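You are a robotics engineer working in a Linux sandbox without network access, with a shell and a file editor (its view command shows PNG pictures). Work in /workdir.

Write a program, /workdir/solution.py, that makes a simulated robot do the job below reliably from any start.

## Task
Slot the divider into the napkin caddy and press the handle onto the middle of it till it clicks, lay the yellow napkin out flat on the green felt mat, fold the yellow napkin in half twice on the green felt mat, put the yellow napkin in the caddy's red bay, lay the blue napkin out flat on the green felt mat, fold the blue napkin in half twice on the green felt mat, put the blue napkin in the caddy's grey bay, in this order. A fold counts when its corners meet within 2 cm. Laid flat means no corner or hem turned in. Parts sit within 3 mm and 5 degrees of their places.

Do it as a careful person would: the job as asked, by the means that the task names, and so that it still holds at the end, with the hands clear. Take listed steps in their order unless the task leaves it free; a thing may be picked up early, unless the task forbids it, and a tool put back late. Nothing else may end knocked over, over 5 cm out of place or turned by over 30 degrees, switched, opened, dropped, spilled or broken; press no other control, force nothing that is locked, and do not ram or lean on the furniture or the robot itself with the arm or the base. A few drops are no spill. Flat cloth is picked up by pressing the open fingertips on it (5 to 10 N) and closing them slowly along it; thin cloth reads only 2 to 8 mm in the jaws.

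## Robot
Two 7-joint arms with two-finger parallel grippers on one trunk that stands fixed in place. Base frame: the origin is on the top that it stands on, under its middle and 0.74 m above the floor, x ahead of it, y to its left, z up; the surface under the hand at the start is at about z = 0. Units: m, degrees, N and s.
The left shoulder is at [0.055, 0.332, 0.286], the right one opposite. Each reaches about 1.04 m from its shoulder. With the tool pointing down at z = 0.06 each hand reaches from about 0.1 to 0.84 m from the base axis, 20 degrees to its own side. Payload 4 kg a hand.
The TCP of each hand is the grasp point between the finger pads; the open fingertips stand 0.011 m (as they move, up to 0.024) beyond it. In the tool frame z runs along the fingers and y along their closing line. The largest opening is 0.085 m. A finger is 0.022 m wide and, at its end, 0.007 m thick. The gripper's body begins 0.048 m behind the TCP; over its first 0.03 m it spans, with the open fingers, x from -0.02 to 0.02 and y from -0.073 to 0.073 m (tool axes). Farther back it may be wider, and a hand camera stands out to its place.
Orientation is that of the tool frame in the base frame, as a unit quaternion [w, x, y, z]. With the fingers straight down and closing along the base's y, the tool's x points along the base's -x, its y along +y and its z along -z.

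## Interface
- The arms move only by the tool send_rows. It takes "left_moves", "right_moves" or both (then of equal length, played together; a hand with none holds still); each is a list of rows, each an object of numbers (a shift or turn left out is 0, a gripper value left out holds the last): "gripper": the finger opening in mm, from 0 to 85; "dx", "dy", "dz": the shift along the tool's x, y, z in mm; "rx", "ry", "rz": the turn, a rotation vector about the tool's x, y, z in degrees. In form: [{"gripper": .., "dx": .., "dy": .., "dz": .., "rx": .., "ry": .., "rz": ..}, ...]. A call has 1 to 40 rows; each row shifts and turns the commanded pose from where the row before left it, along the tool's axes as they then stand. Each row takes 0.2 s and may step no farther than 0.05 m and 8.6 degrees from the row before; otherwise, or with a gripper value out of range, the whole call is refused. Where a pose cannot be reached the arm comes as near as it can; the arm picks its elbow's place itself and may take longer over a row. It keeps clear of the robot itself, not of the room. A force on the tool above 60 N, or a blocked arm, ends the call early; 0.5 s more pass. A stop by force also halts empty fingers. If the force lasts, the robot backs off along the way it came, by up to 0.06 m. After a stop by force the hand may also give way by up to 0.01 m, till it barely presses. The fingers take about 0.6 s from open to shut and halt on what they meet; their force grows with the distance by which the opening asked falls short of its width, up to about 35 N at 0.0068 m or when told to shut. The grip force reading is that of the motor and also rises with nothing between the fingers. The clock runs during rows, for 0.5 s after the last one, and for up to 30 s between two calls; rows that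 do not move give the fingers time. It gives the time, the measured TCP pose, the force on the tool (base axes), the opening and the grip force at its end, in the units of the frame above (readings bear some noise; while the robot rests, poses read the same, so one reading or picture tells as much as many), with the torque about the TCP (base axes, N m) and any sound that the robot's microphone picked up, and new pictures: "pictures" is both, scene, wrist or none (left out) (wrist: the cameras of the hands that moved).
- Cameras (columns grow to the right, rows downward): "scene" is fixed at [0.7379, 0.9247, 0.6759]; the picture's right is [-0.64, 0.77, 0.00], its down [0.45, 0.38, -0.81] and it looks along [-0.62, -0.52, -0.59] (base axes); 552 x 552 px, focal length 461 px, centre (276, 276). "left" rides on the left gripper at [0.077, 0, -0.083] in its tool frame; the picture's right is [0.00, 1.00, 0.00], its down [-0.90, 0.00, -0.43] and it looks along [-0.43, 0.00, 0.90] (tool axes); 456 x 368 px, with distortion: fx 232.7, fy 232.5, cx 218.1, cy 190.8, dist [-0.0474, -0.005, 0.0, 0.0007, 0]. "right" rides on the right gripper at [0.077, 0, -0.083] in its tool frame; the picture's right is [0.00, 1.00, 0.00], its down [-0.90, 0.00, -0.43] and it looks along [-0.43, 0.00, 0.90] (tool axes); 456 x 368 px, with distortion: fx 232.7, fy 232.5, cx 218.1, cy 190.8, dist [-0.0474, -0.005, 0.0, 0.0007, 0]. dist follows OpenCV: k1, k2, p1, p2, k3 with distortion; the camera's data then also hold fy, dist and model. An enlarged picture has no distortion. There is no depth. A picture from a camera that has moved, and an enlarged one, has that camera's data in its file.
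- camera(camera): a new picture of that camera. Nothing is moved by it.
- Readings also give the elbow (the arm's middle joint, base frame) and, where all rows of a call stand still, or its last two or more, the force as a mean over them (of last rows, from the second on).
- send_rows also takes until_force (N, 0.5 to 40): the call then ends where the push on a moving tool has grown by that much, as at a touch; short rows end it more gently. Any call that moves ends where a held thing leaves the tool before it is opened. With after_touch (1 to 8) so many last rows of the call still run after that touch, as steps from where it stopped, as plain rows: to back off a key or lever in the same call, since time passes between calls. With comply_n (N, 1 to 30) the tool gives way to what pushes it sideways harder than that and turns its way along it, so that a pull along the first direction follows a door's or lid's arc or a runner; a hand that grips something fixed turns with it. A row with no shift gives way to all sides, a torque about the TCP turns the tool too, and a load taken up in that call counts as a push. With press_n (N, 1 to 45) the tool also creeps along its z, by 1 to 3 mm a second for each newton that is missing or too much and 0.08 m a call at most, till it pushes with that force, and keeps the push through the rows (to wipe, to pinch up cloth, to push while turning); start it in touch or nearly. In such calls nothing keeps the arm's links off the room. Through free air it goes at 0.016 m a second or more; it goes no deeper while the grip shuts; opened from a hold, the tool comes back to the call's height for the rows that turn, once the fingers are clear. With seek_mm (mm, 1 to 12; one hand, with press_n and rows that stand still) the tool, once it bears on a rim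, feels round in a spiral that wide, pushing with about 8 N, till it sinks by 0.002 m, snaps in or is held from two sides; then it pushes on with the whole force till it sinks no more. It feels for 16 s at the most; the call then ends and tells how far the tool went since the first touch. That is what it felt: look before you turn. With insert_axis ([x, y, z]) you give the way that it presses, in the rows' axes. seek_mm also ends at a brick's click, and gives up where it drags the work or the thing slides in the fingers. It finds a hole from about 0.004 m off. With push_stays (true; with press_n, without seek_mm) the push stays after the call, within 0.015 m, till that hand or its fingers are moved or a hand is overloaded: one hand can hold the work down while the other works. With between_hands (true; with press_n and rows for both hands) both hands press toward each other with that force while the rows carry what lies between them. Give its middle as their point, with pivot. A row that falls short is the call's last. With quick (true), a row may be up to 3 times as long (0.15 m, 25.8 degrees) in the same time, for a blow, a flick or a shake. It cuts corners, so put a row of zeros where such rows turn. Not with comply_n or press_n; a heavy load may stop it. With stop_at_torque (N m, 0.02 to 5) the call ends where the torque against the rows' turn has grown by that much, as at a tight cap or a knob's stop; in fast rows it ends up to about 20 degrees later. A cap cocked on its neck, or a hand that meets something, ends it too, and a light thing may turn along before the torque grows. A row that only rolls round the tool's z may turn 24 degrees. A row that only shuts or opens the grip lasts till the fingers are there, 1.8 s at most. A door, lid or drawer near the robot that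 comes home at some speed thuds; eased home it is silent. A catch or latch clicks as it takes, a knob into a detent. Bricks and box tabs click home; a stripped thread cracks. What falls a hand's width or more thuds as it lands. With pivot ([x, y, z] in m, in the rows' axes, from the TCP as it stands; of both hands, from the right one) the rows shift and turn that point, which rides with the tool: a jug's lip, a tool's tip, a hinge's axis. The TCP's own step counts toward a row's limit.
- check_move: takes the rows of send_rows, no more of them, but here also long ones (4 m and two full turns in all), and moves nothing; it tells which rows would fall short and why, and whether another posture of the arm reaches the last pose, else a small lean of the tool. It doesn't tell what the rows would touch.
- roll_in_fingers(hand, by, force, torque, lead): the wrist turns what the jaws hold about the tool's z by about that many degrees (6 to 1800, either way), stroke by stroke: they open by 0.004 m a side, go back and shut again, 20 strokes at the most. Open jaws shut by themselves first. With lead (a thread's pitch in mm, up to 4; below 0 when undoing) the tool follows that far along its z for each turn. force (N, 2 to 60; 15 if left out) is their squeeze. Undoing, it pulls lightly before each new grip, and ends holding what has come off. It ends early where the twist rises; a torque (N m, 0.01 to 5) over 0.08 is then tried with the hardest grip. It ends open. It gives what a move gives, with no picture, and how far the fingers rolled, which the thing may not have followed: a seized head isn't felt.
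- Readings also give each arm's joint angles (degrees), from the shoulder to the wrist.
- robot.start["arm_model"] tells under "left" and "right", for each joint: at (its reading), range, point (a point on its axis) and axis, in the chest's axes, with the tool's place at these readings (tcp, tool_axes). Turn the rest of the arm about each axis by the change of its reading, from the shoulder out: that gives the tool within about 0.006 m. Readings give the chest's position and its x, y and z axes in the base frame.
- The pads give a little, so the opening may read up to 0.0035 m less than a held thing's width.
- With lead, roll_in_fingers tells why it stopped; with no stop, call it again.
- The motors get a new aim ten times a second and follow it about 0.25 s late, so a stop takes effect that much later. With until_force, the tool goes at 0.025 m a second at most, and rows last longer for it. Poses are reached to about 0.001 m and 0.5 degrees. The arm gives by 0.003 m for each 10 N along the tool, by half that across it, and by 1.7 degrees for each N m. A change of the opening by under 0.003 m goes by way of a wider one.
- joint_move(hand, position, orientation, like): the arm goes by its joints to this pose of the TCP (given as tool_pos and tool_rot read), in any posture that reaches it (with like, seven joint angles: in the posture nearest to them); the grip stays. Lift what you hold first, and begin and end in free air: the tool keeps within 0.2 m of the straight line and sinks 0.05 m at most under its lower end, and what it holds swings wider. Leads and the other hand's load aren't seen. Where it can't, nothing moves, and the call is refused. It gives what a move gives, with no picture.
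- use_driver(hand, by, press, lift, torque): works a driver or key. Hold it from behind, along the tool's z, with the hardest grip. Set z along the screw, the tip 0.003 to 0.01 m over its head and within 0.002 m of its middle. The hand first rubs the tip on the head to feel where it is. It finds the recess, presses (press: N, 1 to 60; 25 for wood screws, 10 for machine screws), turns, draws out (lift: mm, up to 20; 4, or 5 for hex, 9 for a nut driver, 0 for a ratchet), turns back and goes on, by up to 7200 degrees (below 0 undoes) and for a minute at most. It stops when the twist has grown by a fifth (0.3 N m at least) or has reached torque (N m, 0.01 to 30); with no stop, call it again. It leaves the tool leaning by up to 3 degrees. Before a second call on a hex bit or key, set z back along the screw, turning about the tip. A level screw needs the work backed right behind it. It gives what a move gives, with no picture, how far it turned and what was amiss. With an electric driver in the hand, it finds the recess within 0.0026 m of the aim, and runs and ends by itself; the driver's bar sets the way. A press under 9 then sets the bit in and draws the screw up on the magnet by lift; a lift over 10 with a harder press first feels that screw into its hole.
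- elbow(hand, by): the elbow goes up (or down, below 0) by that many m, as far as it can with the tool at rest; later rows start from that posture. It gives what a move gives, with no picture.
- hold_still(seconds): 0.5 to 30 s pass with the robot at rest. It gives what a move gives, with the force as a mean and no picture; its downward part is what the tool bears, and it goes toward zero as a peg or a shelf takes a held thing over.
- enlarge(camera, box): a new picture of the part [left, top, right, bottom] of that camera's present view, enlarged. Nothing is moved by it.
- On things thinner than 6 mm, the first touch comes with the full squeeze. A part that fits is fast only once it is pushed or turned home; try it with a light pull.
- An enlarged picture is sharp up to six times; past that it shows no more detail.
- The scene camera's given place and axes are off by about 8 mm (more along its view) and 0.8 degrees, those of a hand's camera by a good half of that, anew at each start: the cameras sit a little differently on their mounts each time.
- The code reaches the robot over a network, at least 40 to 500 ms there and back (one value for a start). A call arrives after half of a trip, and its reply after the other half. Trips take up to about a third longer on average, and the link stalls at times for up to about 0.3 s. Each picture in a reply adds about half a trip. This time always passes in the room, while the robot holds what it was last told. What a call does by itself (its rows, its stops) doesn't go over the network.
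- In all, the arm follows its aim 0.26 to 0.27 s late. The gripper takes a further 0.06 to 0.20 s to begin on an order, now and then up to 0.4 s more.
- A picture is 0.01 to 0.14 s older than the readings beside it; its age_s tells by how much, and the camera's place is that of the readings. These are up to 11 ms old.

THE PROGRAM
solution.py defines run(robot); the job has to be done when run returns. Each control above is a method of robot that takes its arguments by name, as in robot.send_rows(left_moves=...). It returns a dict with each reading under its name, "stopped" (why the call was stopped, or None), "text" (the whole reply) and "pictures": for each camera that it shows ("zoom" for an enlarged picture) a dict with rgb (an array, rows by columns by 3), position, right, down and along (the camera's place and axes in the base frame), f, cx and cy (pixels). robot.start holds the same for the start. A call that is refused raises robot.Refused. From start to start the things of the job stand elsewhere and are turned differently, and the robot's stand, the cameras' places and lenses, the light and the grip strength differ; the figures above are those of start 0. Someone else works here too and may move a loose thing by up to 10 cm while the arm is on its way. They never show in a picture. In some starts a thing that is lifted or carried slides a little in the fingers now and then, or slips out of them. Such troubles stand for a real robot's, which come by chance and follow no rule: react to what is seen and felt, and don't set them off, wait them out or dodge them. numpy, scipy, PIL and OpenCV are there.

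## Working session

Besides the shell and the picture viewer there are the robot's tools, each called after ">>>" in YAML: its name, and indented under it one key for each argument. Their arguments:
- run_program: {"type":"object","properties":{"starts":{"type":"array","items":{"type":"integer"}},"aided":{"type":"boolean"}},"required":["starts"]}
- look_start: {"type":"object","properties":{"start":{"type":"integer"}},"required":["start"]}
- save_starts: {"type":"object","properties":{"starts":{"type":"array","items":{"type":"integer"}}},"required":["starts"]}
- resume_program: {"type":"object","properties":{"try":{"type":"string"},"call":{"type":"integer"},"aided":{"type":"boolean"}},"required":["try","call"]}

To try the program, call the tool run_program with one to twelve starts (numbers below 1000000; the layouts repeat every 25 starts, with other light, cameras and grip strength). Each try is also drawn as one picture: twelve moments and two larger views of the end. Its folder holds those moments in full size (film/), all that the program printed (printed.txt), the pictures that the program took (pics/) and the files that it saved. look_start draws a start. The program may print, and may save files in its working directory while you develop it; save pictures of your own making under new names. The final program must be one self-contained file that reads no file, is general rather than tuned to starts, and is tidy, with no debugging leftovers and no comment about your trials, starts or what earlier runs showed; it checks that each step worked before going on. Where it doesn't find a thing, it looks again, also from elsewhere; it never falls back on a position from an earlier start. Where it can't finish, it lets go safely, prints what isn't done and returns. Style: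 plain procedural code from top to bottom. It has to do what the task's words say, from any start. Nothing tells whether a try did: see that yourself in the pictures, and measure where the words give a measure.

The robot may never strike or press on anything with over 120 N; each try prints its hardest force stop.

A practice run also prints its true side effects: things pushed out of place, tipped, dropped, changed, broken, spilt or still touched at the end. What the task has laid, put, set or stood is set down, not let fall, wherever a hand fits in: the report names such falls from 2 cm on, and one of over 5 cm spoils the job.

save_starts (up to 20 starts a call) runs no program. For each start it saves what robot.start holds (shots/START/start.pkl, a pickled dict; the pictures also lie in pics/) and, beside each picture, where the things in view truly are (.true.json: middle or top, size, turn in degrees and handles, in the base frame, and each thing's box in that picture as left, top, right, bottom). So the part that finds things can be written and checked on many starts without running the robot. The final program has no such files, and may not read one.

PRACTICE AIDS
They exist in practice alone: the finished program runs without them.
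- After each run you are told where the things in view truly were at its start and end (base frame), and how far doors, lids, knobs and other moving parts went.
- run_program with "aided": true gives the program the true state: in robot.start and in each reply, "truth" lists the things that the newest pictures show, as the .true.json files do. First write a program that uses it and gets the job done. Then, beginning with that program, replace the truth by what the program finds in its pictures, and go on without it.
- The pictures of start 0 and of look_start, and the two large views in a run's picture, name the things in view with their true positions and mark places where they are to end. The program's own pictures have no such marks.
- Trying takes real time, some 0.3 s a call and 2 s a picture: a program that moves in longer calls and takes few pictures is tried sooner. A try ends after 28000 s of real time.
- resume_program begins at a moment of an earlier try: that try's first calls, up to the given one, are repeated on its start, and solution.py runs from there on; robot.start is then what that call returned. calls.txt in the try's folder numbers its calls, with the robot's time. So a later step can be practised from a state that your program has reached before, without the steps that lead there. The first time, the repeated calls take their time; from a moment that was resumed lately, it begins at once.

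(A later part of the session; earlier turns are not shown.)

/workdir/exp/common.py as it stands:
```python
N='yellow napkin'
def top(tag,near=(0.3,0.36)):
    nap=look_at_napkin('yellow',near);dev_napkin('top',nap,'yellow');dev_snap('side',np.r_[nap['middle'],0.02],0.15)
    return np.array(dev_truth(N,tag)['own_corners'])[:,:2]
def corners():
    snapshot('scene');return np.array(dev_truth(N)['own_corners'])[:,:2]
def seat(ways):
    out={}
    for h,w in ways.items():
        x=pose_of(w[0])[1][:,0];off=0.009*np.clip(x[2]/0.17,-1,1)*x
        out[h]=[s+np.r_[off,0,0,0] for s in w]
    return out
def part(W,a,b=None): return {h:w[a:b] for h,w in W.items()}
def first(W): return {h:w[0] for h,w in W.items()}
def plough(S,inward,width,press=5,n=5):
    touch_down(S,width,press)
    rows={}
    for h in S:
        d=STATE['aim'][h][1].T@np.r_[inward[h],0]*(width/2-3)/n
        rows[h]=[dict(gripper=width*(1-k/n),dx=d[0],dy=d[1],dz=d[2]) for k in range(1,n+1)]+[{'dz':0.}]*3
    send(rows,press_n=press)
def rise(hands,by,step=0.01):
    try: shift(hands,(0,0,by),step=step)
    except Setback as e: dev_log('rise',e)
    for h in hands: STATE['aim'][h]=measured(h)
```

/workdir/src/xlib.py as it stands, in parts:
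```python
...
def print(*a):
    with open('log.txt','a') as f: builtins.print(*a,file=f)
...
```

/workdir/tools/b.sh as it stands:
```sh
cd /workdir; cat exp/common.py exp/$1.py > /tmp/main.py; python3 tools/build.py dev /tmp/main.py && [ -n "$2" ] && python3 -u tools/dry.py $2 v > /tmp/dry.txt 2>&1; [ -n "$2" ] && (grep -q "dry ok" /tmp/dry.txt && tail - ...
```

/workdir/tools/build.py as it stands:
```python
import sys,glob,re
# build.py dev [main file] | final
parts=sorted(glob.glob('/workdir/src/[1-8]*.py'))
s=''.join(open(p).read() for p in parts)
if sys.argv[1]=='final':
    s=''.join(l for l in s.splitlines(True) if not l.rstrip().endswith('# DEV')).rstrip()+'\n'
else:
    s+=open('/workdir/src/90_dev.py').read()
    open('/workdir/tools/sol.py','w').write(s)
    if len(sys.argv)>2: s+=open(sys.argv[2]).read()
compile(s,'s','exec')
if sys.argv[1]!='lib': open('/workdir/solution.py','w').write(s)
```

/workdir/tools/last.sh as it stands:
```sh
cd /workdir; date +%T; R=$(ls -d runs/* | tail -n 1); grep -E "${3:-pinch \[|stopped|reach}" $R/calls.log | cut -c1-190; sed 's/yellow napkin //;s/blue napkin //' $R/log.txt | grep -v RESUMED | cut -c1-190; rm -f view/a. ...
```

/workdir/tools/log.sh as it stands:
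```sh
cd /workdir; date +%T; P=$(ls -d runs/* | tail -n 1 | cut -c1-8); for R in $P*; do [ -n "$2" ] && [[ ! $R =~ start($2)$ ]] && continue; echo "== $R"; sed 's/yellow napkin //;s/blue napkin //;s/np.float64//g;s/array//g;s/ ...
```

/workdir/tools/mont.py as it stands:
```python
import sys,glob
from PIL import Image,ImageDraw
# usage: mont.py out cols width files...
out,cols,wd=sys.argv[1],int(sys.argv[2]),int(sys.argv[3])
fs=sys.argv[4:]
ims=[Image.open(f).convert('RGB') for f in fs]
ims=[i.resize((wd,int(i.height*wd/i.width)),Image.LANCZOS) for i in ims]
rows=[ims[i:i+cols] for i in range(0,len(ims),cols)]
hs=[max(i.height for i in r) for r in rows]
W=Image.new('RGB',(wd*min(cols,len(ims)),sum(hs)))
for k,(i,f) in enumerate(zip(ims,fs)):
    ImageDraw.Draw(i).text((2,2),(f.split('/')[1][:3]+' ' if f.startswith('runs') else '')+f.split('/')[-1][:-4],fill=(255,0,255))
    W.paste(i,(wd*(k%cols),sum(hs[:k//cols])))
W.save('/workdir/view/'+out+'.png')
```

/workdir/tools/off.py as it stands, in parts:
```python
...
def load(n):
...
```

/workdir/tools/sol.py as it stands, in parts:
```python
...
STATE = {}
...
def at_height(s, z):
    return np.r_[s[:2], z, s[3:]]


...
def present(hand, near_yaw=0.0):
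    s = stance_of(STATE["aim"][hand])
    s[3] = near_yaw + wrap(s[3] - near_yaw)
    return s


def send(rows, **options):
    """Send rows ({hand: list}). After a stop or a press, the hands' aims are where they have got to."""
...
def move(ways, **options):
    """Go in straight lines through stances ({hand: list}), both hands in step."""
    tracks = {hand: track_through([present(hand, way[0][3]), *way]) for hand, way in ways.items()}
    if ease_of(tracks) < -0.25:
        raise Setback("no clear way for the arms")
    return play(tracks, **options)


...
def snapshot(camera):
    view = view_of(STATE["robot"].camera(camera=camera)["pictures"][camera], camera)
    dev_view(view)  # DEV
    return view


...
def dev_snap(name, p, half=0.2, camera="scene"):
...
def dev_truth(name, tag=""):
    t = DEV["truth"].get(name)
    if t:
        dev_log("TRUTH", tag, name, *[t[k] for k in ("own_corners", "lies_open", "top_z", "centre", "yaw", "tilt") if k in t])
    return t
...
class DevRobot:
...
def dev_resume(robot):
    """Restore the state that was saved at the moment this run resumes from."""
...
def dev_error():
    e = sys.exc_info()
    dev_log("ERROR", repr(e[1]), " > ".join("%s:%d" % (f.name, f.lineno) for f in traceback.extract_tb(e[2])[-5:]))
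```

```bash
cd /workdir && bash tools/log.sh . '0|9' 260; ls runs/031_start9/d; sed -n '22,200p' runs/031_start9/calls.log | cut -c1-170
```

```text
16:21:53
== runs/031_start0
[2 6s] rough caddy [0.176 0.666 0. ] -177.0 0.8325
[20 46s] survey [0.2509 0.3761 0.0015] 0.4925 [0.174 0.6687 0.02 ] -177.0931 0.4515
[20 46s] {'left': ([1.0465, 1.0632, 1.1247]), 'right': ([0.8382, 0.8408, 0.8766]), 'scene': ([1.0983, 1.0999, 1.1673])}
[20 46s] MARK survey real 58
[20 46s] TRUTH napkin caddy [0.174, 0.669, 0.02] -87.0 0
[23 59s] rough divider [0.259 0.6727 0. ] 93.0 0.9078
[26 62s] fit divider [0.2586 0.6732 0.0435] 92.92 tilt 0.0 0.8
[26 62s] notches 490.3124 25.2111
[29 66s] fit divider [0.2585 0.6731 0.0435] 92.84 tilt 0.0 0.57
[32 72s] hand-over ((2.735503509716349), (([ 0.34 , 0.3284, 0.1037, -90. , 0. , -35. ]), ([ 0.34 , 0.281 , 0.1618, 0. , 0. , 55. ]), ([ 0.34 , 0.281 , 0.1618, 90. , 0. , 55. ]), ([ 0.34 , 0.3446, 0.1271, -90. , -0. , -35. ])))
[37 84s] TRUTH caddy divider [0.339, 0.34, 0.12] -90.0 90
[44 98s] TRUTH caddy divider [0.34, 0.34, 0.119] -90.0 35
[50 112s] fit held [0.3795 0.4039 0.0416] 93.08 tilt -0.16 0.65
[50 112s] expected [0.3793 0.4061 0.0433]
[50 112s] TRUTH caddy divider [0.38, 0.404, 0.042] 93.0 0
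[52 118s] MARK hover real 157
[54 118s] refind [0.174 0.6686 0.02 ] -177.1167 0.7238
[54 118s] TRUTH caddy divider [0.173, 0.666, 0.091] 93.0 0
[58 132s] TRUTH caddy divider [0.173, 0.67, 0.041] 93.0 0
[60 135s] MARK divider real 186
[62 142s] rough handle [0.084 0.6646 0. ] 102.0 0.8731
[65 145s] exact handle (-13.499998092651367, 1.6499996185302734) (19.5, 61.19999694824219) [-0.0163 0.0028] [0.0847 0.6481 0.017 ] 105.8415
[65 145s] ERROR Setback('the handle is not where it was seen') run:1273 > press_handle:953 > find_part:832
== runs/031_start9
[2 6s] rough caddy [0.139 0.732 0. ] 0.0 0.5622
[20 45s] survey [0.2004 0.4267 0.0015] 0.5244 [0.1435 0.7313 0.02 ] 1.0187 0.4588
[20 45s] {'left': ([0.9093, 0.9232, 0.9441]), 'right': ([1.249 , 1.2226, 1.217 ]), 'scene': ([1.336 , 1.3428, 1.4101])}
[20 45s] MARK survey real 53
[20 45s] TRUTH napkin caddy [0.144, 0.731, 0.02] 91.0 0
[23 59s] rough divider [0.0605 0.7323 0. ] 90.0 0.8875
[26 62s] fit divider [0.0583 0.7302 0.0435] 91.08 tilt -0.0 0.47
[26 62s] notches 67.698 365.4031
[29 71s] fit divider [0.0591 0.7302 0.0435] -89.03 tilt 0.0 0.48
[32 78s] hand-over ((2.6222186709316357), (([ 0.34 , 0.3888, 0.1044, 90. , -0. , -35. ]), ([ 0.34 , 0.341 , 0.1618, -0. , 0. , 55. ]), ([ 0.34 , 0.341 , 0.1618, -90. , 0. , 55. ]), ([ 0.34 , 0.4046, 0.1271, 90. , -0. , -35. ])))
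[37 90s] TRUTH caddy divider [0.34, 0.4, 0.117] 90.0 90
[44 104s] TRUTH caddy divider [0.34, 0.401, 0.118] 90.0 35
[50 117s] fit held [0.3307 0.4607 0.0402] 91.13 tilt 0.29 0.65
[50 117s] expected [0.3308 0.457 0.0422]
[50 117s] TRUTH caddy divider [0.331, 0.459, 0.041] 91.0 0
[52 123s] MARK hover real 161
[54 123s] refind [0.1433 0.7312 0.02 ] 0.9822 0.6682
[54 123s] TRUTH caddy divider [0.143, 0.733, 0.092] 91.0 0
[58 134s] TRUTH caddy divider [0.144, 0.73, 0.041] 91.0 1
[60 138s] MARK divider real 187
[62 144s] rough handle [0.2333 0.7312 0. ] 99.0 1.0
[65 147s] exact handle (1.4378089904785156, -0.9513816833496094) (89.42459106445312, 22.30782699584961) [ 0.0009 -0.001 ] [0.2341 0.7323 0.017 ] 100.2234
[68 152s] exact handle (-0.311004638671875, -0.48516273498535156) (21.107954025268555, 90.73137664794922) [-0.0003 -0.0002] [0.2343 0.732 0.017 ] 99.7727
[74 168s] MARK hover2 real 226
[75 168s] exact handle (-30.14999771118164, 0.2999992370605469) (27.29999542236328, 20.999996185302734) [-0.0311 0.0003] [0.1434 0.7638 0.1043] -89.7245
[75 168s] TRUTH caddy handle [0.144, 0.733, 0.105] -89.0 0
[79 175s] TRUTH caddy handle [0.144, 0.731, 0.077] -89.0 0
[79 175s] [0.1557, -0.2494, 0.6878]
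left joints allow a turn about the tool's z of: [250.0, -220.0]
chest position: [0.0, -0.0001, 0.2858]
chest axes: [[1.0, 0.0, 0.0], [0.0, 1.0, 0.0002], [0.0, -0.0002, 1.0]]
[81 177s] TRUTH caddy handle [0.144, 0.731, 0.077] -89.0 0
[81 177s] 7, -0.2494, 0.6878]
left joints allow a turn about the tool's z of: [250.0, -220.0]
chest position: [0.0, -0.0001, 0.2858]
chest axes: [[1.0, 0.0, 0.0001], [0.0, 1.0, 0.0005], [-0.0001, -0.0005, 1.0]]
[83 179s] TRUTH caddy handle [0.144, 0.731, 0.077] -89.0 0
[83 179s] 7, -0.2494, 0.6878]
left joints allow a turn about the tool's z of: [250.0, -230.0]
chest position: [0.0, -0.0001, 0.2858]
chest axes: [[1.0, 0.0, 0.0001], [0.0, 1.0, 0.0006], [-0.0001, -0.0006, 1.0]]
[85 183s] MARK handle real 252
026_fitdivider0.png
029_fitdivider0.png
037_take.png
044_give.png
050_fitheld0.png
058_seated.png
065_handle.png
068_handle.png
075_handle.png
079_pressed.png
081_pressed.png
083_pressed.png
36 89.8 slot_divider>turn_upright>move [11]  R 340.0,321.3,175.5 w40.6 F0.6,0.1,0.3 j42/5  
38 91.6 turn_upright>shut_on>set_grip [3]  R 340.0,320.9,175.1 w7.0 F-1.1,-1.2,-0.1 j42/5  
39 92.8 slot_divider>turn_upright>set_grip [2]  L 340.1,403.4,124.3 w84.9 F-0.7,-0.5,-0.1 j30/6  
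40 94.7 slot_divider>turn_upright>move [6]  L 339.5,455.3,197.4 w84.9 F0.3,-0.5,0.4 j25/9  
41 98.7 slot_divider>turn_upright>move [17]  R 339.8,321.6,174.8 w7.0 F0.1,0.0,0.4 j43/-12  
42 101.1 slot_divider>turn_upright>travel [7]  L 340.0,453.5,195.7 w39.8 F0.2,-0.3,0.8 j25/9  
43 103.8 slot_divider>turn_upright>move [10]  L 340.0,419.0,146.9 w39.8 F-0.4,0.2,-0.1 j28/8  
45 105.6 turn_upright>shut_on>set_grip [3]  L 340.0,419.0,146.9 w6.7 F-0.6,0.1,0.3 j28/8  
46 107.0 slot_divider>turn_upright>set_grip [2]  R 339.8,321.6,175.0 w40.4 F0.2,0.2,0.2 j43/-12  
47 108.9 slot_divider>turn_upright>move [6]  R 340.2,247.7,227.5 w40.4 F0.6,0.2,0.2 j32/-13  
48 114.2 slot_divider>measure_divider>travel [23]  L 331.8,457.3,123.9 w6.7 F-1.2,-0.2,-0.9 j16/16 R 320.6,-20.9,244.7 w40.4 F0.7,0.5,0.9 j17/-8  
49 116.6 slot_divider>measure_divider>move [9]  L 330.8,456.9,74.2 w6.7 F0.6,-0.1,0.1 j24/13  
51 120.7 slot_divider>move [16]  L 142.5,731.0,148.0 w6.7 F0.0,0.3,-2.1 j25/24  
52 123.1 slot_divider>move [9]  L 143.2,730.7,125.9 w6.7 F-0.6,0.1,-1.0 j27/24  
55 125.8 slot_divider>move [8]  L 142.8,730.2,112.7 w6.7 F-0.2,-0.1,-1.0 j29/23  
56 128.4 slot_divider>move [17] {'until_force': 8} L 143.1,731.2,91.2 w6.7 F0.5,-0.8,0.4 j31/21 stopped in row 10 (left hand): the force on the tool changed by as much as
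57 134.4 slot_divider [3] {'press_n': 15, 'seek_mm': 4} L 144.8,728.1,74.5 w6.7 F0.3,0.4,1.4 j33/21 stopped in row 3 (left hand): it sank and bears again, or is held from
59 136.0 slot_divider>set_grip [2]  L 144.7,728.1,74.5 w30.1 F-0.3,-0.1,0.5 j33/21  
60 137.8 slot_divider>move [6]  L 144.4,731.4,154.4 w30.1 F-0.4,0.2,-0.3 j25/25  
61 143.9 find_part>look_down>travel [27]  L 112.8,783.0,263.3 w85.1 F0.1,-0.6,0.0 j29/-10 R 320.4,-20.7,244.3 w85.2 F0.4,0.4,0.5 j17/-8  
63 147.0 find_part>look_down>travel [11]  L 233.6,772.6,158.5 w85.1 F0.5,0.3,-0.4 j35/-12 R 320.4,-20.8,244.3 w85.2 F-0.1,0.4,0.1 j17/-8  
66 149.3 press_handle>pick_up>travel [5]  L 234.3,732.6,138.3 w42.6 F0.6,-0.3,-0.1 j29/-14  
67 151.6 press_handle>pick_up>move [8]  L 233.5,732.5,73.1 w42.6 F0.7,0.8,-0.3 j36/-12  
69 154.6 press_handle>pick_up>move [11] {'until_force': 10} L 234.2,731.8,34.4 w42.6 F-0.5,-0.1,-0.7 j40/-10  
70 156.2 pick_up>shut_on>set_grip [3]  L 234.3,732.2,34.1 w22.0 F1.3,-0.7,0.3 j40/-11  
71 157.9 press_handle>pick_up>move [5]  L 234.5,732.8,53.6 w22.0 F0.8,-0.1,-0.5 j38/-12  
72 159.7 press_handle>move [6]  L 233.7,732.9,139.2 w22.0 F0.8,0.3,-0.2 j29/-15  
73 165.6 press_handle>travel [26]  L 144.1,733.0,141.3 w22.0 F-0.2,0.2,-0.7 j27/30  
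74 168.0 press_handle>move [9]  L 143.4,732.9,121.4 w22.0 F-0.1,-0.3,-0.7 j29/29  
76 170.4 press_handle>move [8]  L 143.6,732.4,109.1 w22.0 F-0.2,-0.4,0.3 j30/28  
77 173.3 press_handle>move [13] {'until_force': 6} L 143.5,731.0,94.1 w22.0 F0.5,0.6,-0.2 j32/27 stopped in row 11 (left hand): the force on the tool changed by as much a
78 175.1 press_handle [6] {'press_n': 10} L 143.6,731.3,94.1 w22.0 F-0.7,-2.5,9.8 j32/27  
80 177.1 press_handle [6] {'press_n': 20} L 143.6,731.3,94.0 w22.0 F-1.5,-6.4,19.9 j32/27  
82 179.1 press_handle [6] {'press_n': 32} L 143.8,734.0,81.4 w22.0 F-0.4,-1.7,23.4 j33/26  
84 181.0 press_handle>set_grip [2]  L 143.6,733.6,80.4 w41.5 F0.6,1.0,-0.8 j33/26  
85 182.8 press_handle>move [6]  L 143.9,729.6,160.8 w41.5 F0.8,0.7,0.3 j25/31  
```

```bash
cd /workdir && python3 tools/mont.py a 4 420 runs/031_start9/d/0{44,50,58,79,83}*.png runs/031_start0/d/065*.png runs/031_start9/d/0{65,68,75}*.png; ls runs/031_start0/pics | tail -n 4; sed -n '36,200p' runs/031_start0/calls.log | cut -c1-170; tail -n 12 runs/031_start9/calls.txt | cut -c1-250
```

```text
083_left.json
083_left.png
084_zoom.json
084_zoom.png
55 121.1 slot_divider>move [8]  L 173.7,668.2,111.4 w6.7 F-0.3,0.0,-1.0 j28/47  
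56 123.5 slot_divider>move [16] {'until_force': 8} L 174.5,667.5,91.2 w6.7 F-0.3,-0.9,0.9 j31/44 stopped in row 9 (left hand): the force on the tool changed by as much as
57 131.6 slot_divider [3] {'press_n': 15, 'seek_mm': 4} L 172.8,672.1,73.9 w6.7 F1.2,-0.9,0.6 j34/41 stopped in row 3 (left hand): it sank and bears again, or is held fro
59 133.1 slot_divider>set_grip [2]  L 172.7,672.0,73.9 w29.8 F0.1,-0.2,0.5 j33/40  
60 134.9 slot_divider>move [6]  L 174.4,668.5,154.2 w29.8 F0.1,-0.4,0.0 j23/50  
61 141.8 find_part>look_down>travel [31]  L 227.0,675.0,265.3 w85.3 F-0.5,-0.5,-0.2 j16/10 R 321.0,-21.5,244.4 w85.3 F0.4,0.7,1.0 j21/52  
63 145.0 find_part>look_down>travel [11]  L 111.2,721.5,151.4 w85.3 F-0.4,0.0,-1.0 j31/17 R 320.3,-20.7,244.2 w85.3 F-0.8,0.6,0.6 j21/52  
74 168.0 s send_rows
75 168.1 s camera
76 170.4 s send_rows
77 173.3 s send_rows
78 175.1 s send_rows
79 175.2 s enlarge
80 177.1 s send_rows
81 177.2 s enlarge
82 179.1 s send_rows
83 179.2 s enlarge
84 181.0 s send_rows
85 182.8 s send_rows
```

View /workdir/view/a.png

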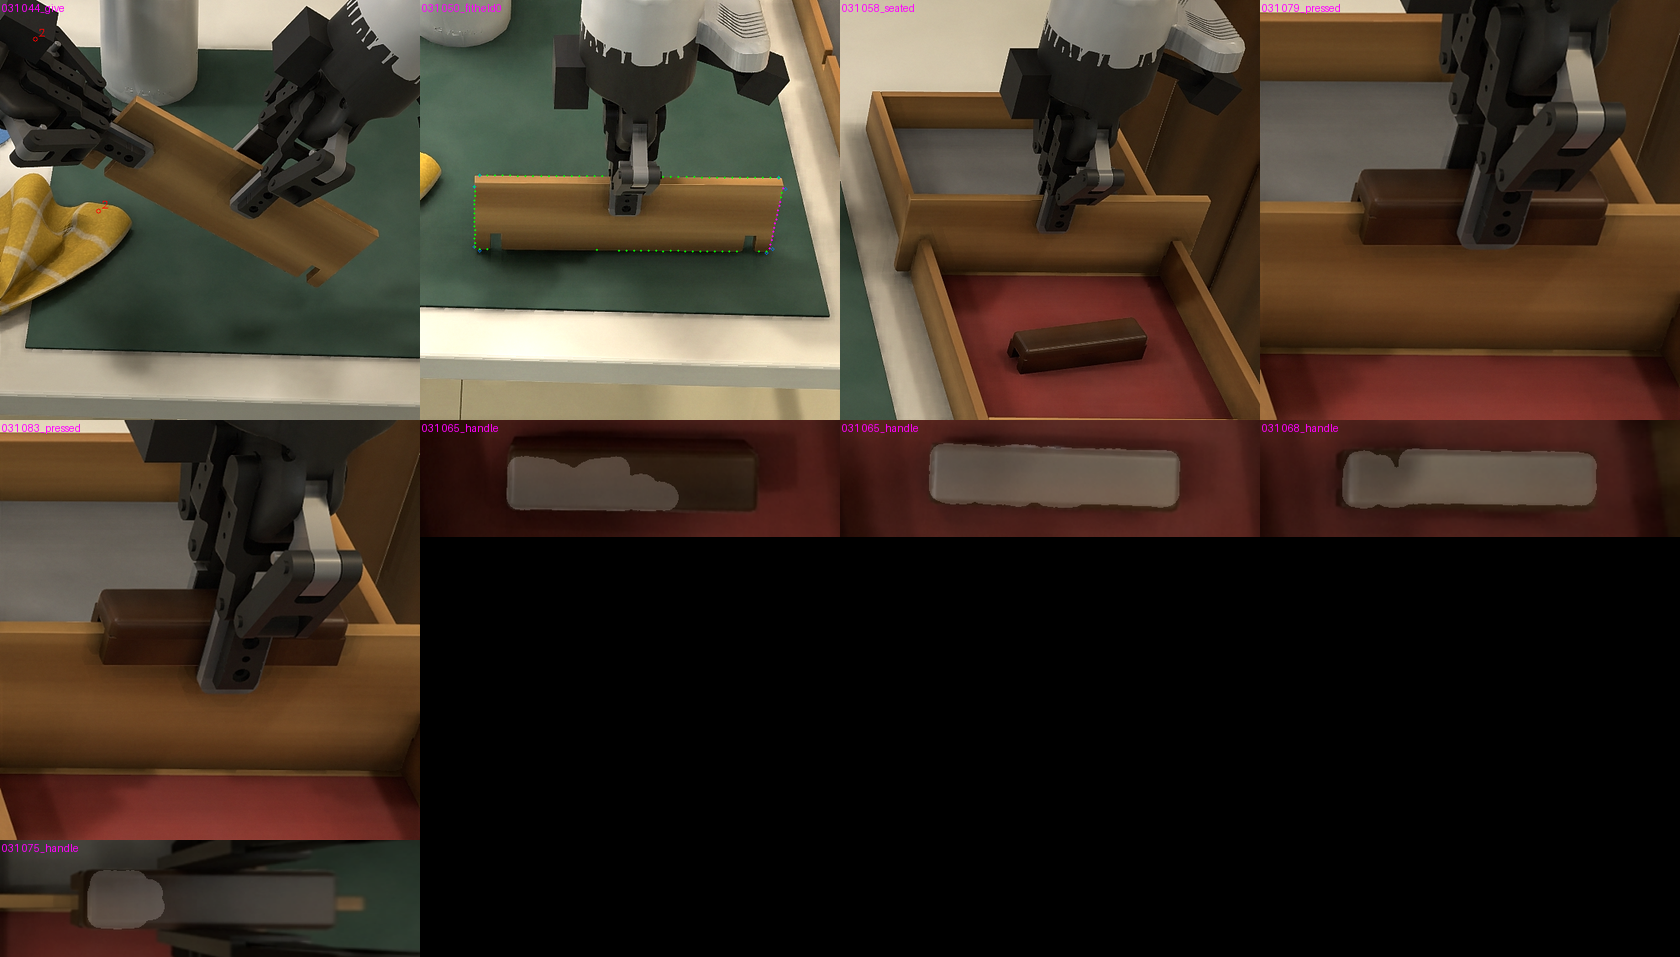

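```bash
cd /workdir && grep -E "^(56|57|77|78|80|82) " runs/031_start9/calls.log; grep -E "^(56|57) " runs/031_start0/calls.log; grep -il "click\|sound" runs/031_start9/* 2>/dev/null; grep -h -o "{'sound[^}]*}" runs/*/calls.log | sort | uniq -c; ls runs/031_start9; python3 - <<'E'
import pickle
s=pickle.load(open('/workdir/runs/031_start9/state_085.pkl','rb'))
print(s['reply']['text']); print(s['reply'].keys())
E
cat tools/off.py tools/mock.py tools/dry.py tools/mock_caddy.py
```

```text
56 128.4 slot_divider>move [17] {'until_force': 8} L 143.1,731.2,91.2 w6.7 F0.5,-0.8,0.4 j31/21 stopped in row 10 (left hand): the force on the tool changed by as much as was asked; the commanded pose now l 
57 134.4 slot_divider [3] {'press_n': 15, 'seek_mm': 4} L 144.8,728.1,74.5 w6.7 F0.3,0.4,1.4 j33/21 stopped in row 3 (left hand): it sank and bears again, or is held from two sides; the commanded pose is now th {'the left tool went since the first touch': [0.0015, -0.003, -0.0167]}
77 173.3 press_handle>move [13] {'until_force': 6} L 143.5,731.0,94.1 w22.0 F0.5,0.6,-0.2 j32/27 stopped in row 11 (left hand): the force on the tool changed by as much as was asked; the commanded pose now l {'heard': 'snap'}
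78 175.1 press_handle [6] {'press_n': 10} L 143.6,731.3,94.1 w22.0 F-0.7,-2.5,9.8 j32/27  
80 177.1 press_handle [6] {'press_n': 20} L 143.6,731.3,94.0 w22.0 F-1.5,-6.4,19.9 j32/27  
82 179.1 press_handle [6] {'press_n': 32} L 143.8,734.0,81.4 w22.0 F-0.4,-1.7,23.4 j33/26  
56 123.5 slot_divider>move [16] {'until_force': 8} L 174.5,667.5,91.2 w6.7 F-0.3,-0.9,0.9 j31/44 stopped in row 9 (left hand): the force on the tool changed by as much as was asked; the commanded pose now li 
57 131.6 slot_divider [3] {'press_n': 15, 'seek_mm': 4} L 172.8,672.1,73.9 w6.7 F1.2,-0.9,0.6 j34/41 stopped in row 3 (left hand): it sank and bears again, or is held from two sides; the commanded pose is now th {'the left tool went since the first touch': [-0.0017, 0.004, -0.0171]}
runs/031_start9/state_020.pkl
runs/031_start9/state_052.pkl
runs/031_start9/state_060.pkl
runs/031_start9/state_074.pkl
runs/031_start9/state_085.pkl
calls.log
calls.txt
d
film
film.png
log.txt
pics
printed.txt
solution.py
state_020.pkl
state_052.pkl
state_060.pkl
state_074.pkl
state_085.pkl
v
t: 182.8
left_tool_pos: [0.1439, 0.7296, 0.1608]
left_tool_rot: [-0.001, 0.703, 0.711, -0.005]
left_contact_force: [0.8, 0.7, 0.3]
left_ft_torque: [0.03, 0.02, -0.02]
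left_grip_width: 0.0415
left_grasp_force: 0.0
left_joint angles: [-55.2, 25.4, 31.4, 106.9, -15.7, 52.4, 3.2]
left_elbow: [0.1595, 0.4829, 0.6611]
right_tool_pos: [0.3204, -0.0207, 0.2442]
right_tool_rot: [0.0, 0.866, 0.5, -0.001]
right_contact_force: [0.1, -0.1, 0.7]
right_ft_torque: [0.02, 0.0, -0.01]
right_grip_width: 0.0852
right_grasp_force: 0.1
right_joint angles: [43.4, 17.1, -8.3, 98.5, 2.7, 64.7, 7.5]
right_elbow: [0.1557, -0.2494, 0.6878]
left joints allow a turn about the tool's z of: [250.0, -230.0]
chest position: [0.0, -0.0, 0.2858]
chest axes: [[1.0, 0.0, 0.0], [0.0, 1.0, 0.0], [0.0, 0.0, 1.0]]
dict_keys(['stopped', 'text', 't', 'left_tool_pos', 'left_tool_rot', 'left_contact_force', 'left_ft_torque', 'left_grip_width', 'left_grasp_force', 'left_joint angles', 'left_elbow', 'right_tool_pos', 'right_tool_rot', 'right_contact_force', 'right_ft_torque', 'right_grip_width', 'right_grasp_force', 'right_joint angles', 'right_elbow', "left joints allow a turn about the tool's z of", 'chest position', 'chest axes', 'truth', 'pictures'])
import sys,pickle,glob,json,time;sys.path.insert(0,'/workdir/tools')
from sol import *
DEV['offline']=1
def load(n):
    class R: start=pickle.load(open(f'/workdir/shots/{n}/start.pkl','rb'))
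    begin(R)
    T={}
    for c in ('scene','left','right'):
        for t in json.load(open(f'/workdir/shots/{n}/pics/000_{c}.true.json'))['things']: T[t['name']]=t
    STATE['mat']=(np.r_[T['green felt mat']['top'][:2],0.0015],np.eye(3))
    c=T['napkin caddy'];note_caddy((np.array(c['centre']),turn('z',c['yaw']-90)))
    STATE['aim']={h:pose_of(REST[h]) for h in HANDS}
    return T
def views(run,pat='*'): return [pickle.load(open(f,'rb')) for f in sorted(glob.glob(f'/workdir/runs/{run}/v/{pat}.pkl'))]
def state(run,i=-1): STATE.update(pickle.load(open(sorted(glob.glob(f'/workdir/runs/{run}/state_*.pkl'))[i],'rb')))
from off import *
import sol
class Mock:
    Refused=KeyError
    def __init__(s):
        s.r=dict(STATE['reply']);s.pose={h:STATE['aim'][h] for h in HANDS};STATE['robot']=s;STATE['reply']=s.send_rows(left_moves=[{}])
    def send_rows(s,**k):
        r=dict(s.r);r['stopped']=None
        for h in HANDS:
            p,m=s.pose[h];assert len(k.get(h+'_moves',[]))<=40
            for row in k.get(h+'_moves',[]):
                d=np.array([row.get(a,0) for a in ('dx','dy','dz')])/1e3;w=np.array([row.get(a,0) for a in ('rx','ry','rz')])
                assert k.get('quick') or (np.linalg.norm(d)<=0.05 and np.linalg.norm(w)<=8.6),row
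                p=p+m@d;m=m@Rotation.from_rotvec(w,degrees=True).as_matrix()
                if 'gripper' in row: assert 0<=row['gripper']<=85;r[h+'_grip_width']=max(row['gripper']/1e3,0.0025)
            s.pose[h]=p,m;r[h+'_tool_pos']=list(p);r[h+'_tool_rot']=list(np.roll(Rotation.from_matrix(m).as_quat(),1))
            r[h+'_contact_force']=r[h+'_mean force']=np.array([0,0,k.get('press_n',0)]);r[h+'_elbow']=solve_arm(h,p[None],m[None])[1][0]
        r['t']+=0.5+0.2*max(len(k.get(h+'_moves',[])) for h in HANDS);s.r=r;return r
def mock(n):
    T=load(n);Mock()
    sol.snapshot=sol.close_up=sol.dev_snap=sol.dev_mark=sol.dev_tips=lambda *a,**k:None
    return T
def err():
    e=sys.exc_info();return repr(e[1])+' '+">".join("%s:%d"%(f.name,f.lineno) for f in traceback.extract_tb(e[2])[-4:])
"""Kinematic dry run of solution.py from a saved state: dry.py state.pkl"""
import sys,pickle,glob,os,numpy as np,tempfile
from scipy.spatial.transform import Rotation
f=os.path.abspath(sys.argv[1]);st=pickle.load(open(f,'rb'))
G={};exec(compile(open('/workdir/solution.py').read(),'/workdir/solution.py','exec'),G)
vs=[pickle.load(open(p,'rb')) for p in sorted(glob.glob(os.path.dirname(f)+'/v/*.pkl')) if int(os.path.basename(p)[:3])<=int(f[-7:-4])]
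class R:
    Refused=Exception
    def __init__(s):
        s.start=s.r=dict(st['reply']);s.pose={h:[np.array(x) for x in st['aim'][h]] for h in ('left','right')}
    def send_rows(s,**k):
        r=dict(s.r);r['stopped']=None
        for h in ('left','right'):
            p,m=s.pose[h]
            for row in k.get(h+'_moves',[]):
                d=np.array([row.get(a,0) for a in ('dx','dy','dz')])/1e3;w=np.array([row.get(a,0) for a in ('rx','ry','rz')])
                assert k.get('quick') or (np.linalg.norm(d)<=0.05 and np.linalg.norm(w)<=8.6),row
                p=p+m@d;m=m@Rotation.from_rotvec(w,degrees=True).as_matrix()
                if 'gripper' in row: r[h+'_grip_width']=max(row['gripper']/1e3,0.0025)
            s.pose[h]=p,m;r[h+'_tool_pos']=list(p);r[h+'_tool_rot']=list(np.roll(Rotation.from_matrix(m).as_quat(),1))
            r[h+'_contact_force']=r[h+'_mean force']=[0,0,k.get('press_n',0)];r[h+'_joint angles']=[0]*7
        r['t']+=0.5+0.2*max(len(k.get(h+'_moves',[])) for h in ('left','right'));s.r=r;return r
    def camera(s,camera,box=None):
        v=([st['lens'][camera]]+[v for v in vs if v['camera']==camera])[-1]
        pic=dict(rgb=v['rgb'],position=v['given_pos'],right=v['given_axes'][0],down=v['given_axes'][1],along=v['given_axes'][2],f=v['f'][0],cx=v['centre'][0]+.5,cy=v['centre'][1]+.5,dist=v['dist'])
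        return {'pictures':{camera:pic,'zoom':pic},'truth':list(vs[-1]['truth'].values())}
    enlarge=camera
    def elbow(s,**k): return s.r
    hold_still=elbow
eo=G['ease_of']
def ease_of(tr):
    e=eo(tr)
    if e<0 and len(sys.argv)>2:
        for h in tr:
            b=G['arm_body'](h,*tr[h]);i=b[2].argmin();print('  ease %.2f'%e,h,i,'of',len(b[2]),'%.2f'%b[2][i],b[3][i].round(),G['stance_of']((tr[h][0][i],tr[h][1][i])).round(2))
    return e
G['ease_of']=ease_of
os.chdir(tempfile.mkdtemp());r=R();G['run'](r);print('dry ok',round(r.r['t']-r.start['t']),'s',os.getcwd())
import sys;sys.path.insert(0,'/workdir/tools')
from mock import *
for n in range(25):
    T=mock(n)
    P=lambda n,k=np.eye(3):(np.array(T[n]['centre']),turn('z',T[n]['yaw'])@k)
    sol.find_divider=lambda:P('caddy divider',turn('x',-90));sol.find_part=lambda *a:(P('caddy handle'),None)
    sol.exact_divider=sol.exact_handle=lambda v,p:p;sol.shut_on=sol.refind_caddy=sol.dev_fit=lambda *a:None
    sol.fit_things=lambda v,th,*a,**k:[(t[1],1) for t in th]
    t=time.time()
    try: slot_divider();press_handle();print(n,'ok',round(STATE['reply']['t']),round(time.time()-t,1),end=' | ')
    except Exception: print(n,err())
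```

```bash
cd /workdir && cat > exp/c3.py <<'E'
def run(robot):
    robot=DevRobot(robot);dev_resume(robot);L=['left']
    try:
        s=present('left',90)
        s[1]=0.7313+0.007
        move({'left':[at_height(s,0.085)]},step=0.01)
        move({'left':[at_height(s,0.066)]},step=0.002,until_force=6)
        send({"left": [{"dz": 0.0}] * 6}, press_n=8)
        dev_snap('p',s[:3],0.08);dev_truth('caddy handle')
        for k in range(6):
            d=STATE['aim']['left'][1].T@[0,-1.2,0]
            send({'left':[dict(dx=d[0],dy=d[1])]+[{'dz':0.}]*2},press_n=5)
            snapshot('scene');dev_truth('caddy handle');dev_truth('napkin caddy')
    except Exception: dev_error()
E
bash tools/b.sh c3; python3 - <<'E'
import json
for n in range(25):
    T={}
    for c in ('scene','left','right'):
        for t in json.load(open(f'/workdir/shots/{n}/pics/000_{c}.true.json'))['things']: T[t['name']]=t
    print(n,[T[k].get('size') for k in ('caddy divider','caddy handle','napkin caddy')],[round(T['caddy handle']['centre'][i]-T["caddy's red bay"]['top'][i],3) for i in (0,1)],end=' | ')
E
```

```text
0 [[0.214, 0.007, 0.07], [0.09, 0.022, 0.022], [0.19, 0.37, 0.04]] [0.0, 0.0] | 1 [[0.214, 0.007, 0.07], [0.09, 0.022, 0.022], [0.19, 0.37, 0.04]] [0.0, 0.001] | 2 [[0.214, 0.007, 0.07], [0.09, 0.022, 0.022], [0.19, 0.37, 0.04]] [-0.001, 0.0] | 3 [[0.214, 0.007, 0.07], [0.09, 0.022, 0.022], [0.19, 0.37, 0.04]] [-0.001, 0.0] | 4 [[0.214, 0.007, 0.07], [0.09, 0.022, 0.022], [0.19, 0.37, 0.04]] [-0.001, 0.0] | 5 [[0.214, 0.007, 0.07], [0.09, 0.022, 0.022], [0.19, 0.37, 0.04]] [-0.001, 0.0] | 6 [[0.214, 0.007, 0.07], [0.09, 0.022, 0.022], [0.19, 0.37, 0.04]] [-0.001, 0.0] | 7 [[0.214, 0.007, 0.07], [0.09, 0.022, 0.022], [0.19, 0.37, 0.04]] [-0.001, 0.0] | 8 [[0.214, 0.007, 0.07], [0.09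, 0.022, 0.022], [0.19, 0.37, 0.04]] [-0.001, 0.0] | 9 [[0.214, 0.007, 0.07], [0.09, 0.022, 0.022], [0.19, 0.37, 0.04]] [-0.001, 0.0] | 10 [[0.214, 0.007, 0.07], [0.09, 0.022, 0.022], [0.19, 0.37, 0.04]] [-0.001, 0.0] | 11 [[0.214, 0.007, 0.07], [0.09, 0.022, 0.022], [0.19, 0.37, 0.04]] [-0.001, 0.0] | 12 [[0.214, 0.007, 0.07], [0.09, 0.022, 0.022], [0.19, 0.37, 0.04]] [0.0, 0.0] | 13 [[0.214, 0.007, 0.07], [0.09, 0.022, 0.022], [0.19, 0.37, 0.04]] [0.0, 0.0] | 14 [[0.214, 0.007, 0.07], [0.09, 0.022, 0.022], [0.19, 0.37, 0.04]] [0.0, 0.0] | 15 [[0.214, 0.007, 0.07], [0.09, 0.022, 0.022], [0.19, 0.37, 0.04]] [-0.001, 0.0] | 16 [[0.214, 0.007, 0.07], [0.09, 0.022, 0.022], [0.19, 0.37, 0.04]] [0.0, 0.0] | 17 [[0.214, 0.007, 0.07], [0.09, 0.022, 0.022], [0.19, 0.37, 0.04]] [-0.001, 0.0] | 18 [[0.214, 0.007, 0.07], [0.09, 0.022, 0.022], [0.19, 0.37, 0.04]] [-0.001, 0.0] | 19 [[0.214, 0.007, 0.07], [0.09, 0.022, 0.022], [0.19, 0.37, 0.04]] [0.0, 0.0] | 20 [[0.214, 0.007, 0.07], [0.09, 0.022, 0.022], [0.19, 0.37, 0.04]] [-0.001, 0.0] | 21 [[0.214, 0.007, 0.07], [0.09, 0.022, 0.022], [0.19, 0.37, 0.04]] [0.0, 0.0] | 22 [[0.214, 0.007, 0.07], [0.09, 0.022, 0.022], [0.19, 0.37, 0.04]] [-0.001, 0.0] | 23 [[0.214, 0.007, 0.07], [0.09, 0.022, 0.022], [0.19, 0.37, 0.04]] [-0.001, 0.0] | 24 [[0.214, 0.007, 0.07], [0.09, 0.022, 0.022], [0.19, 0.37, 0.04]] [-0.001, 0.0] | 
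```

>>> resume_program:
  try: "031_start9"
  call: 74
  aided: true

```text
start 9: the program ran to its end; ended at 184 s after 16 calls; force stops 0; side effects: caddy handle is still touched; picture: runs/032_start9/film.png
truly, at the start (base frame, m): napkin caddy middle [0.144, 0.731, 0.02], turned 91.0 degrees; caddy divider middle [0.059, 0.729, 0.044], turned 91.0 degrees; caddy handle middle [0.234, 0.733, 0.017], turned 101.0 degrees; yellow napkin middle [0.332, 0.2, 0.017], its own corners [[0.347, 0.098, 0.001], [0.402, 0.176, 0.001], [0.246, 0.298, 0.006], [0.27, 0.15, 0.001]], 28% lying open; green felt mat top [0.2, 0.425, 0.003], turned 90.0 degrees; caddy's red bay top [0.235, 0.733, 0.006], turned 91.0 degrees; blue napkin middle [0.082, 0.12, 0.016], its own corners [[0.096, 0.099, 0.004], [-0.004, 0.131, 0.008], [0.003, 0.216, 0.001], [0.193, 0.161, 0.001]], 37% lying open; caddy's grey bay top [0.054, 0.729, 0.006], turned 91.0 degrees; teal sock middle [0.22, -0.06, 0.004], its own corners (two of the hem, then the upper outer ends) [[0.363, -0.092, 0.005], [0.226, 0.006, 0.005], [0.069, -0.072, 0.006], [0.097, -0.122, 0.007]], the middle of its top edge [0.249, -0.064, 0.001], 100% lying open; teal sock middle [0.22, -0.165, 0.004], its own corners (two of the hem, then the upper outer ends) [[0.363, -0.197, 0.005], [0.226, -0.099, 0.005], [0.069, -0.177, 0.006], [0.097, -0.227, 0.007]], the middle of its top edge [0.249, -0.169, 0.001], 100% lying open
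truly, at the end (base frame, m): napkin caddy middle [0.144, 0.731, 0.02], turned 91.0 degrees; caddy divider middle [0.144, 0.73, 0.041], turned 91.0 degrees; caddy handle middle [0.143, 0.733, 0.076], turned -89.0 degrees; yellow napkin middle [0.332, 0.2, 0.017], its own corners [[0.347, 0.098, 0.001], [0.402, 0.176, 0.001], [0.246, 0.298, 0.006], [0.27, 0.15, 0.001]], 28% lying open; green felt mat top [0.2, 0.425, 0.003], turned 90.0 degrees; caddy's red bay top [0.235, 0.732, 0.006], turned 91.0 degrees; blue napkin middle [0.082, 0.12, 0.016], its own corners [[0.096, 0.099, 0.004], [-0.004, 0.131, 0.008], [0.003, 0.216, 0.001], [0.193, 0.161, 0.001]], 37% lying open; caddy's grey bay top [0.053, 0.729, 0.006], turned 91.0 degrees; teal sock middle [0.22, -0.06, 0.004], its own corners (two of the hem, then the upper outer ends) [[0.363, -0.092, 0.005], [0.226, 0.006, 0.005], [0.069, -0.072, 0.006], [0.097, -0.122, 0.007]], the middle of its top edge [0.249, -0.064, 0.001], 100% lying open; teal sock middle [0.22, -0.165, 0.004], its own corners (two of the hem, then the upper outer ends) [[0.363, -0.197, 0.005], [0.226, -0.099, 0.005], [0.069, -0.177, 0.006], [0.097, -0.227, 0.007]], the middle of its top edge [0.249, -0.169, 0.001], 100% lying open
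```

```bash
cd /workdir && bash tools/last.sh 4 400 . | cut -c1-150; grep heard runs/032*/calls.log | cut -c1-20
```

```text
16:29:42
75 170.1 move [7]  L 143.4,739.4,109.2 w21.8 F-1.0,0.3,-0.4 j31/28  
76 173.1 move [12] {'until_force': 6} L 143.3,739.0,93.4 w21.8 F0.2,-0.8,4.2 j32/27  
77 174.9  [6] {'press_n': 8} L 143.2,739.3,93.3 w21.8 F-0.1,-0.7,8.7 j32/27  
79 176.4  [3] {'press_n': 5} L 143.1,739.0,93.4 w21.8 F-0.2,1.1,3.6 j32/27  
81 177.8  [3] {'press_n': 5} L 143.0,737.4,93.4 w21.8 F-1.1,1.2,5.4 j32/27  
83 179.2  [3] {'press_n': 5} L 142.9,737.0,93.4 w21.8 F0.4,1.8,4.1 j32/27  
85 180.6  [3] {'press_n': 5} L 143.2,735.2,93.6 w21.8 F-0.7,1.4,4.3 j32/27  
87 182.0  [3] {'press_n': 5} L 143.1,734.2,93.5 w21.8 F0.5,1.5,4.7 j32/27  
89 183.4  [3] {'press_n': 5} L 143.1,732.8,93.4 w21.8 F0.1,1.3,5.6 j32/27  
[78 175s] TRUTH  caddy handle [0.143, 0.739, 0.076] -89.0 0
[80 176s] TRUTH  caddy handle [0.143, 0.739, 0.077] -89.0 0
[80 176s] TRUTH  napkin caddy [0.144, 0.731, 0.02] 91.0 0
[82 178s] TRUTH  caddy handle [0.143, 0.737, 0.077] -89.0 0
[82 178s] TRUTH  napkin caddy [0.144, 0.731, 0.02] 91.0 0
[84 179s] TRUTH  caddy handle [0.143, 0.737, 0.077] -89.0 0
[84 179s] TRUTH  napkin caddy [0.144, 0.731, 0.02] 91.0 0
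[86 181s] TRUTH  caddy handle [0.143, 0.735, 0.077] -89.0 0
[86 181s] TRUTH  napkin caddy [0.144, 0.731, 0.02] 91.0 0
[88 182s] TRUTH  caddy handle [0.143, 0.734, 0.077] -89.0 0
[88 182s] TRUTH  napkin caddy [0.144, 0.731, 0.02] 91.0 0
[90 183s] TRUTH  caddy handle [0.143, 0.733, 0.076] -89.0 0
[90 183s] TRUTH  napkin caddy [0.144, 0.731, 0.02] 91.0 0
```

```bash
cd /workdir && sed -i 's/range(6)/range(10)/;s/press_n=5/press_n=12/;s/0.7313+0.007/0.7313+0.005/;s/-1.2,0/-0.9,0/;s/dev_truth(.napkin caddy.)/dev_truth("caddy divider")/' exp/c3.py && bash tools/b.sh c3
```

```text
(no output)
```

>>> resume_program:
  try: "031_start9"
  call: 74
  aided: true

```text
start 9: the program ran to its end; ended at 189 s after 24 calls; force stops 0; side effects: caddy handle is still touched; picture: runs/033_start9/film.png
truly, at the start (base frame, m): napkin caddy middle [0.144, 0.731, 0.02], turned 91.0 degrees; caddy divider middle [0.059, 0.729, 0.044], turned 91.0 degrees; caddy handle middle [0.234, 0.733, 0.017], turned 101.0 degrees; yellow napkin middle [0.332, 0.2, 0.017], its own corners [[0.347, 0.098, 0.001], [0.402, 0.176, 0.001], [0.246, 0.298, 0.006], [0.27, 0.15, 0.001]], 28% lying open; green felt mat top [0.2, 0.425, 0.003], turned 90.0 degrees; caddy's red bay top [0.235, 0.733, 0.006], turned 91.0 degrees; blue napkin middle [0.082, 0.12, 0.016], its own corners [[0.096, 0.099, 0.004], [-0.004, 0.131, 0.008], [0.003, 0.216, 0.001], [0.193, 0.161, 0.001]], 37% lying open; caddy's grey bay top [0.054, 0.729, 0.006], turned 91.0 degrees; teal sock middle [0.22, -0.06, 0.004], its own corners (two of the hem, then the upper outer ends) [[0.363, -0.092, 0.005], [0.226, 0.006, 0.005], [0.069, -0.072, 0.006], [0.097, -0.122, 0.007]], the middle of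 its top edge [0.249, -0.064, 0.001], 100% lying open; teal sock middle [0.22, -0.165, 0.004], its own corners (two of the hem, then the upper outer ends) [[0.363, -0.197, 0.005], [0.226, -0.099, 0.005], [0.069, -0.177, 0.006], [0.097, -0.227, 0.007]], the middle of its top edge [0.249, -0.169, 0.001], 100% lying open
truly, at the end (base frame, m): napkin caddy middle [0.144, 0.731, 0.02], turned 91.0 degrees; caddy divider middle [0.144, 0.73, 0.041], turned 91.0 degrees; caddy handle middle [0.144, 0.73, 0.077], turned -89.0 degrees; yellow napkin middle [0.332, 0.2, 0.017], its own corners [[0.347, 0.098, 0.001], [0.402, 0.176, 0.001], [0.246, 0.298, 0.006], [0.27, 0.15, 0.001]], 28% lying open; green felt mat top [0.2, 0.425, 0.003], turned 90.0 degrees; caddy's red bay top [0.235, 0.732, 0.006], turned 91.0 degrees; blue napkin middle [0.082, 0.12, 0.016], its own corners [[0.096, 0.099, 0.004], [-0.004, 0.131, 0.008], [0.003, 0.216, 0.001], [0.193, 0.161, 0.001]], 37% lying open; caddy's grey bay top [0.053, 0.729, 0.006], turned 91.0 degrees; teal sock middle [0.22, -0.06, 0.004], its own corners (two of the hem, then the upper outer ends) [[0.363, -0.092, 0.005], [0.226, 0.006, 0.005], [0.069, -0.072, 0.006], [0.097, -0.122, 0.007]], the middle of its top edge [0.249, -0.064, 0.001], 100% lying open; teal sock middle [0.22, -0.165, 0.004], its own corners (two of the hem, then the upper outer ends) [[0.363, -0.197, 0.005], [0.226, -0.099, 0.005], [0.069, -0.177, 0.006], [0.097, -0.227, 0.007]], the middle of its top edge [0.249, -0.169, 0.001], 100% lying open
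```

```bash
cd /workdir && bash tools/last.sh 4 400 . | cut -c1-150 | grep -v "divider.*0.73, 0.041"
```

```text
16:31:53
75 170.1 move [7]  L 143.5,737.1,109.1 w21.8 F-1.0,0.3,-0.4 j31/28  
76 173.1 move [12] {'until_force': 6} L 143.3,736.6,93.4 w21.8 F0.3,-0.8,4.3 j32/27  
77 174.9  [6] {'press_n': 8} L 143.1,737.2,93.5 w21.8 F0.6,-1.6,9.8 j32/27  
79 176.3  [3] {'press_n': 12} L 143.1,737.2,93.4 w21.8 F0.6,-0.2,12.0 j32/27  
81 177.7  [3] {'press_n': 12} L 143.0,737.0,93.5 w21.8 F-0.1,2.6,9.8 j32/27  
83 179.1  [3] {'press_n': 12} L 142.9,736.8,93.3 w21.8 F-0.9,1.8,12.5 j32/27  
85 180.5  [3] {'press_n': 12} L 143.1,736.0,93.5 w21.8 F-0.3,2.6,11.8 j32/27  
87 182.0  [3] {'press_n': 12} L 142.9,735.4,93.3 w21.8 F-0.2,1.9,11.9 j32/27  
89 183.3  [3] {'press_n': 12} L 142.9,734.8,93.3 w21.8 F0.8,3.2,11.8 j32/27  
91 184.8  [3] {'press_n': 12} L 143.0,734.3,93.4 w21.8 F0.6,2.6,10.3 j32/27  
93 186.2  [3] {'press_n': 12} L 143.0,733.3,93.4 w21.8 F0.0,1.9,13.8 j32/27  
95 187.6  [3] {'press_n': 12} L 143.5,731.2,93.7 w21.8 F0.4,-1.0,15.4 j31/27  {'heard': 'snap'}
97 189.0  [3] {'press_n': 12} L 143.7,730.0,93.9 w21.8 F-1.0,1.1,12.3 j31/27  
[78 175s] TRUTH  caddy handle [0.143, 0.737, 0.076] -89.0 0
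[80 176s] TRUTH  caddy handle [0.143, 0.737, 0.076] -89.0 0
[80 176s] TRUTH  caddy divider [0.144, 0.731, 0.041] 91.0 0
[82 178s] TRUTH  caddy handle [0.143, 0.737, 0.076] -89.0 0
[82 178s] TRUTH  caddy divider [0.144, 0.731, 0.041] 91.0 0
[84 179s] TRUTH  caddy handle [0.143, 0.737, 0.076] -89.0 0
[86 180s] TRUTH  caddy handle [0.143, 0.736, 0.076] -89.0 0
[88 182s] TRUTH  caddy handle [0.143, 0.735, 0.076] -89.0 0
[90 183s] TRUTH  caddy handle [0.143, 0.735, 0.076] -89.0 0
[92 185s] TRUTH  caddy handle [0.143, 0.734, 0.076] -89.0 0
[94 186s] TRUTH  caddy handle [0.143, 0.733, 0.076] -89.0 0
[96 188s] TRUTH  caddy handle [0.144, 0.731, 0.077] -89.0 0
[98 189s] TRUTH  caddy handle [0.144, 0.73, 0.077] -89.0 0
```

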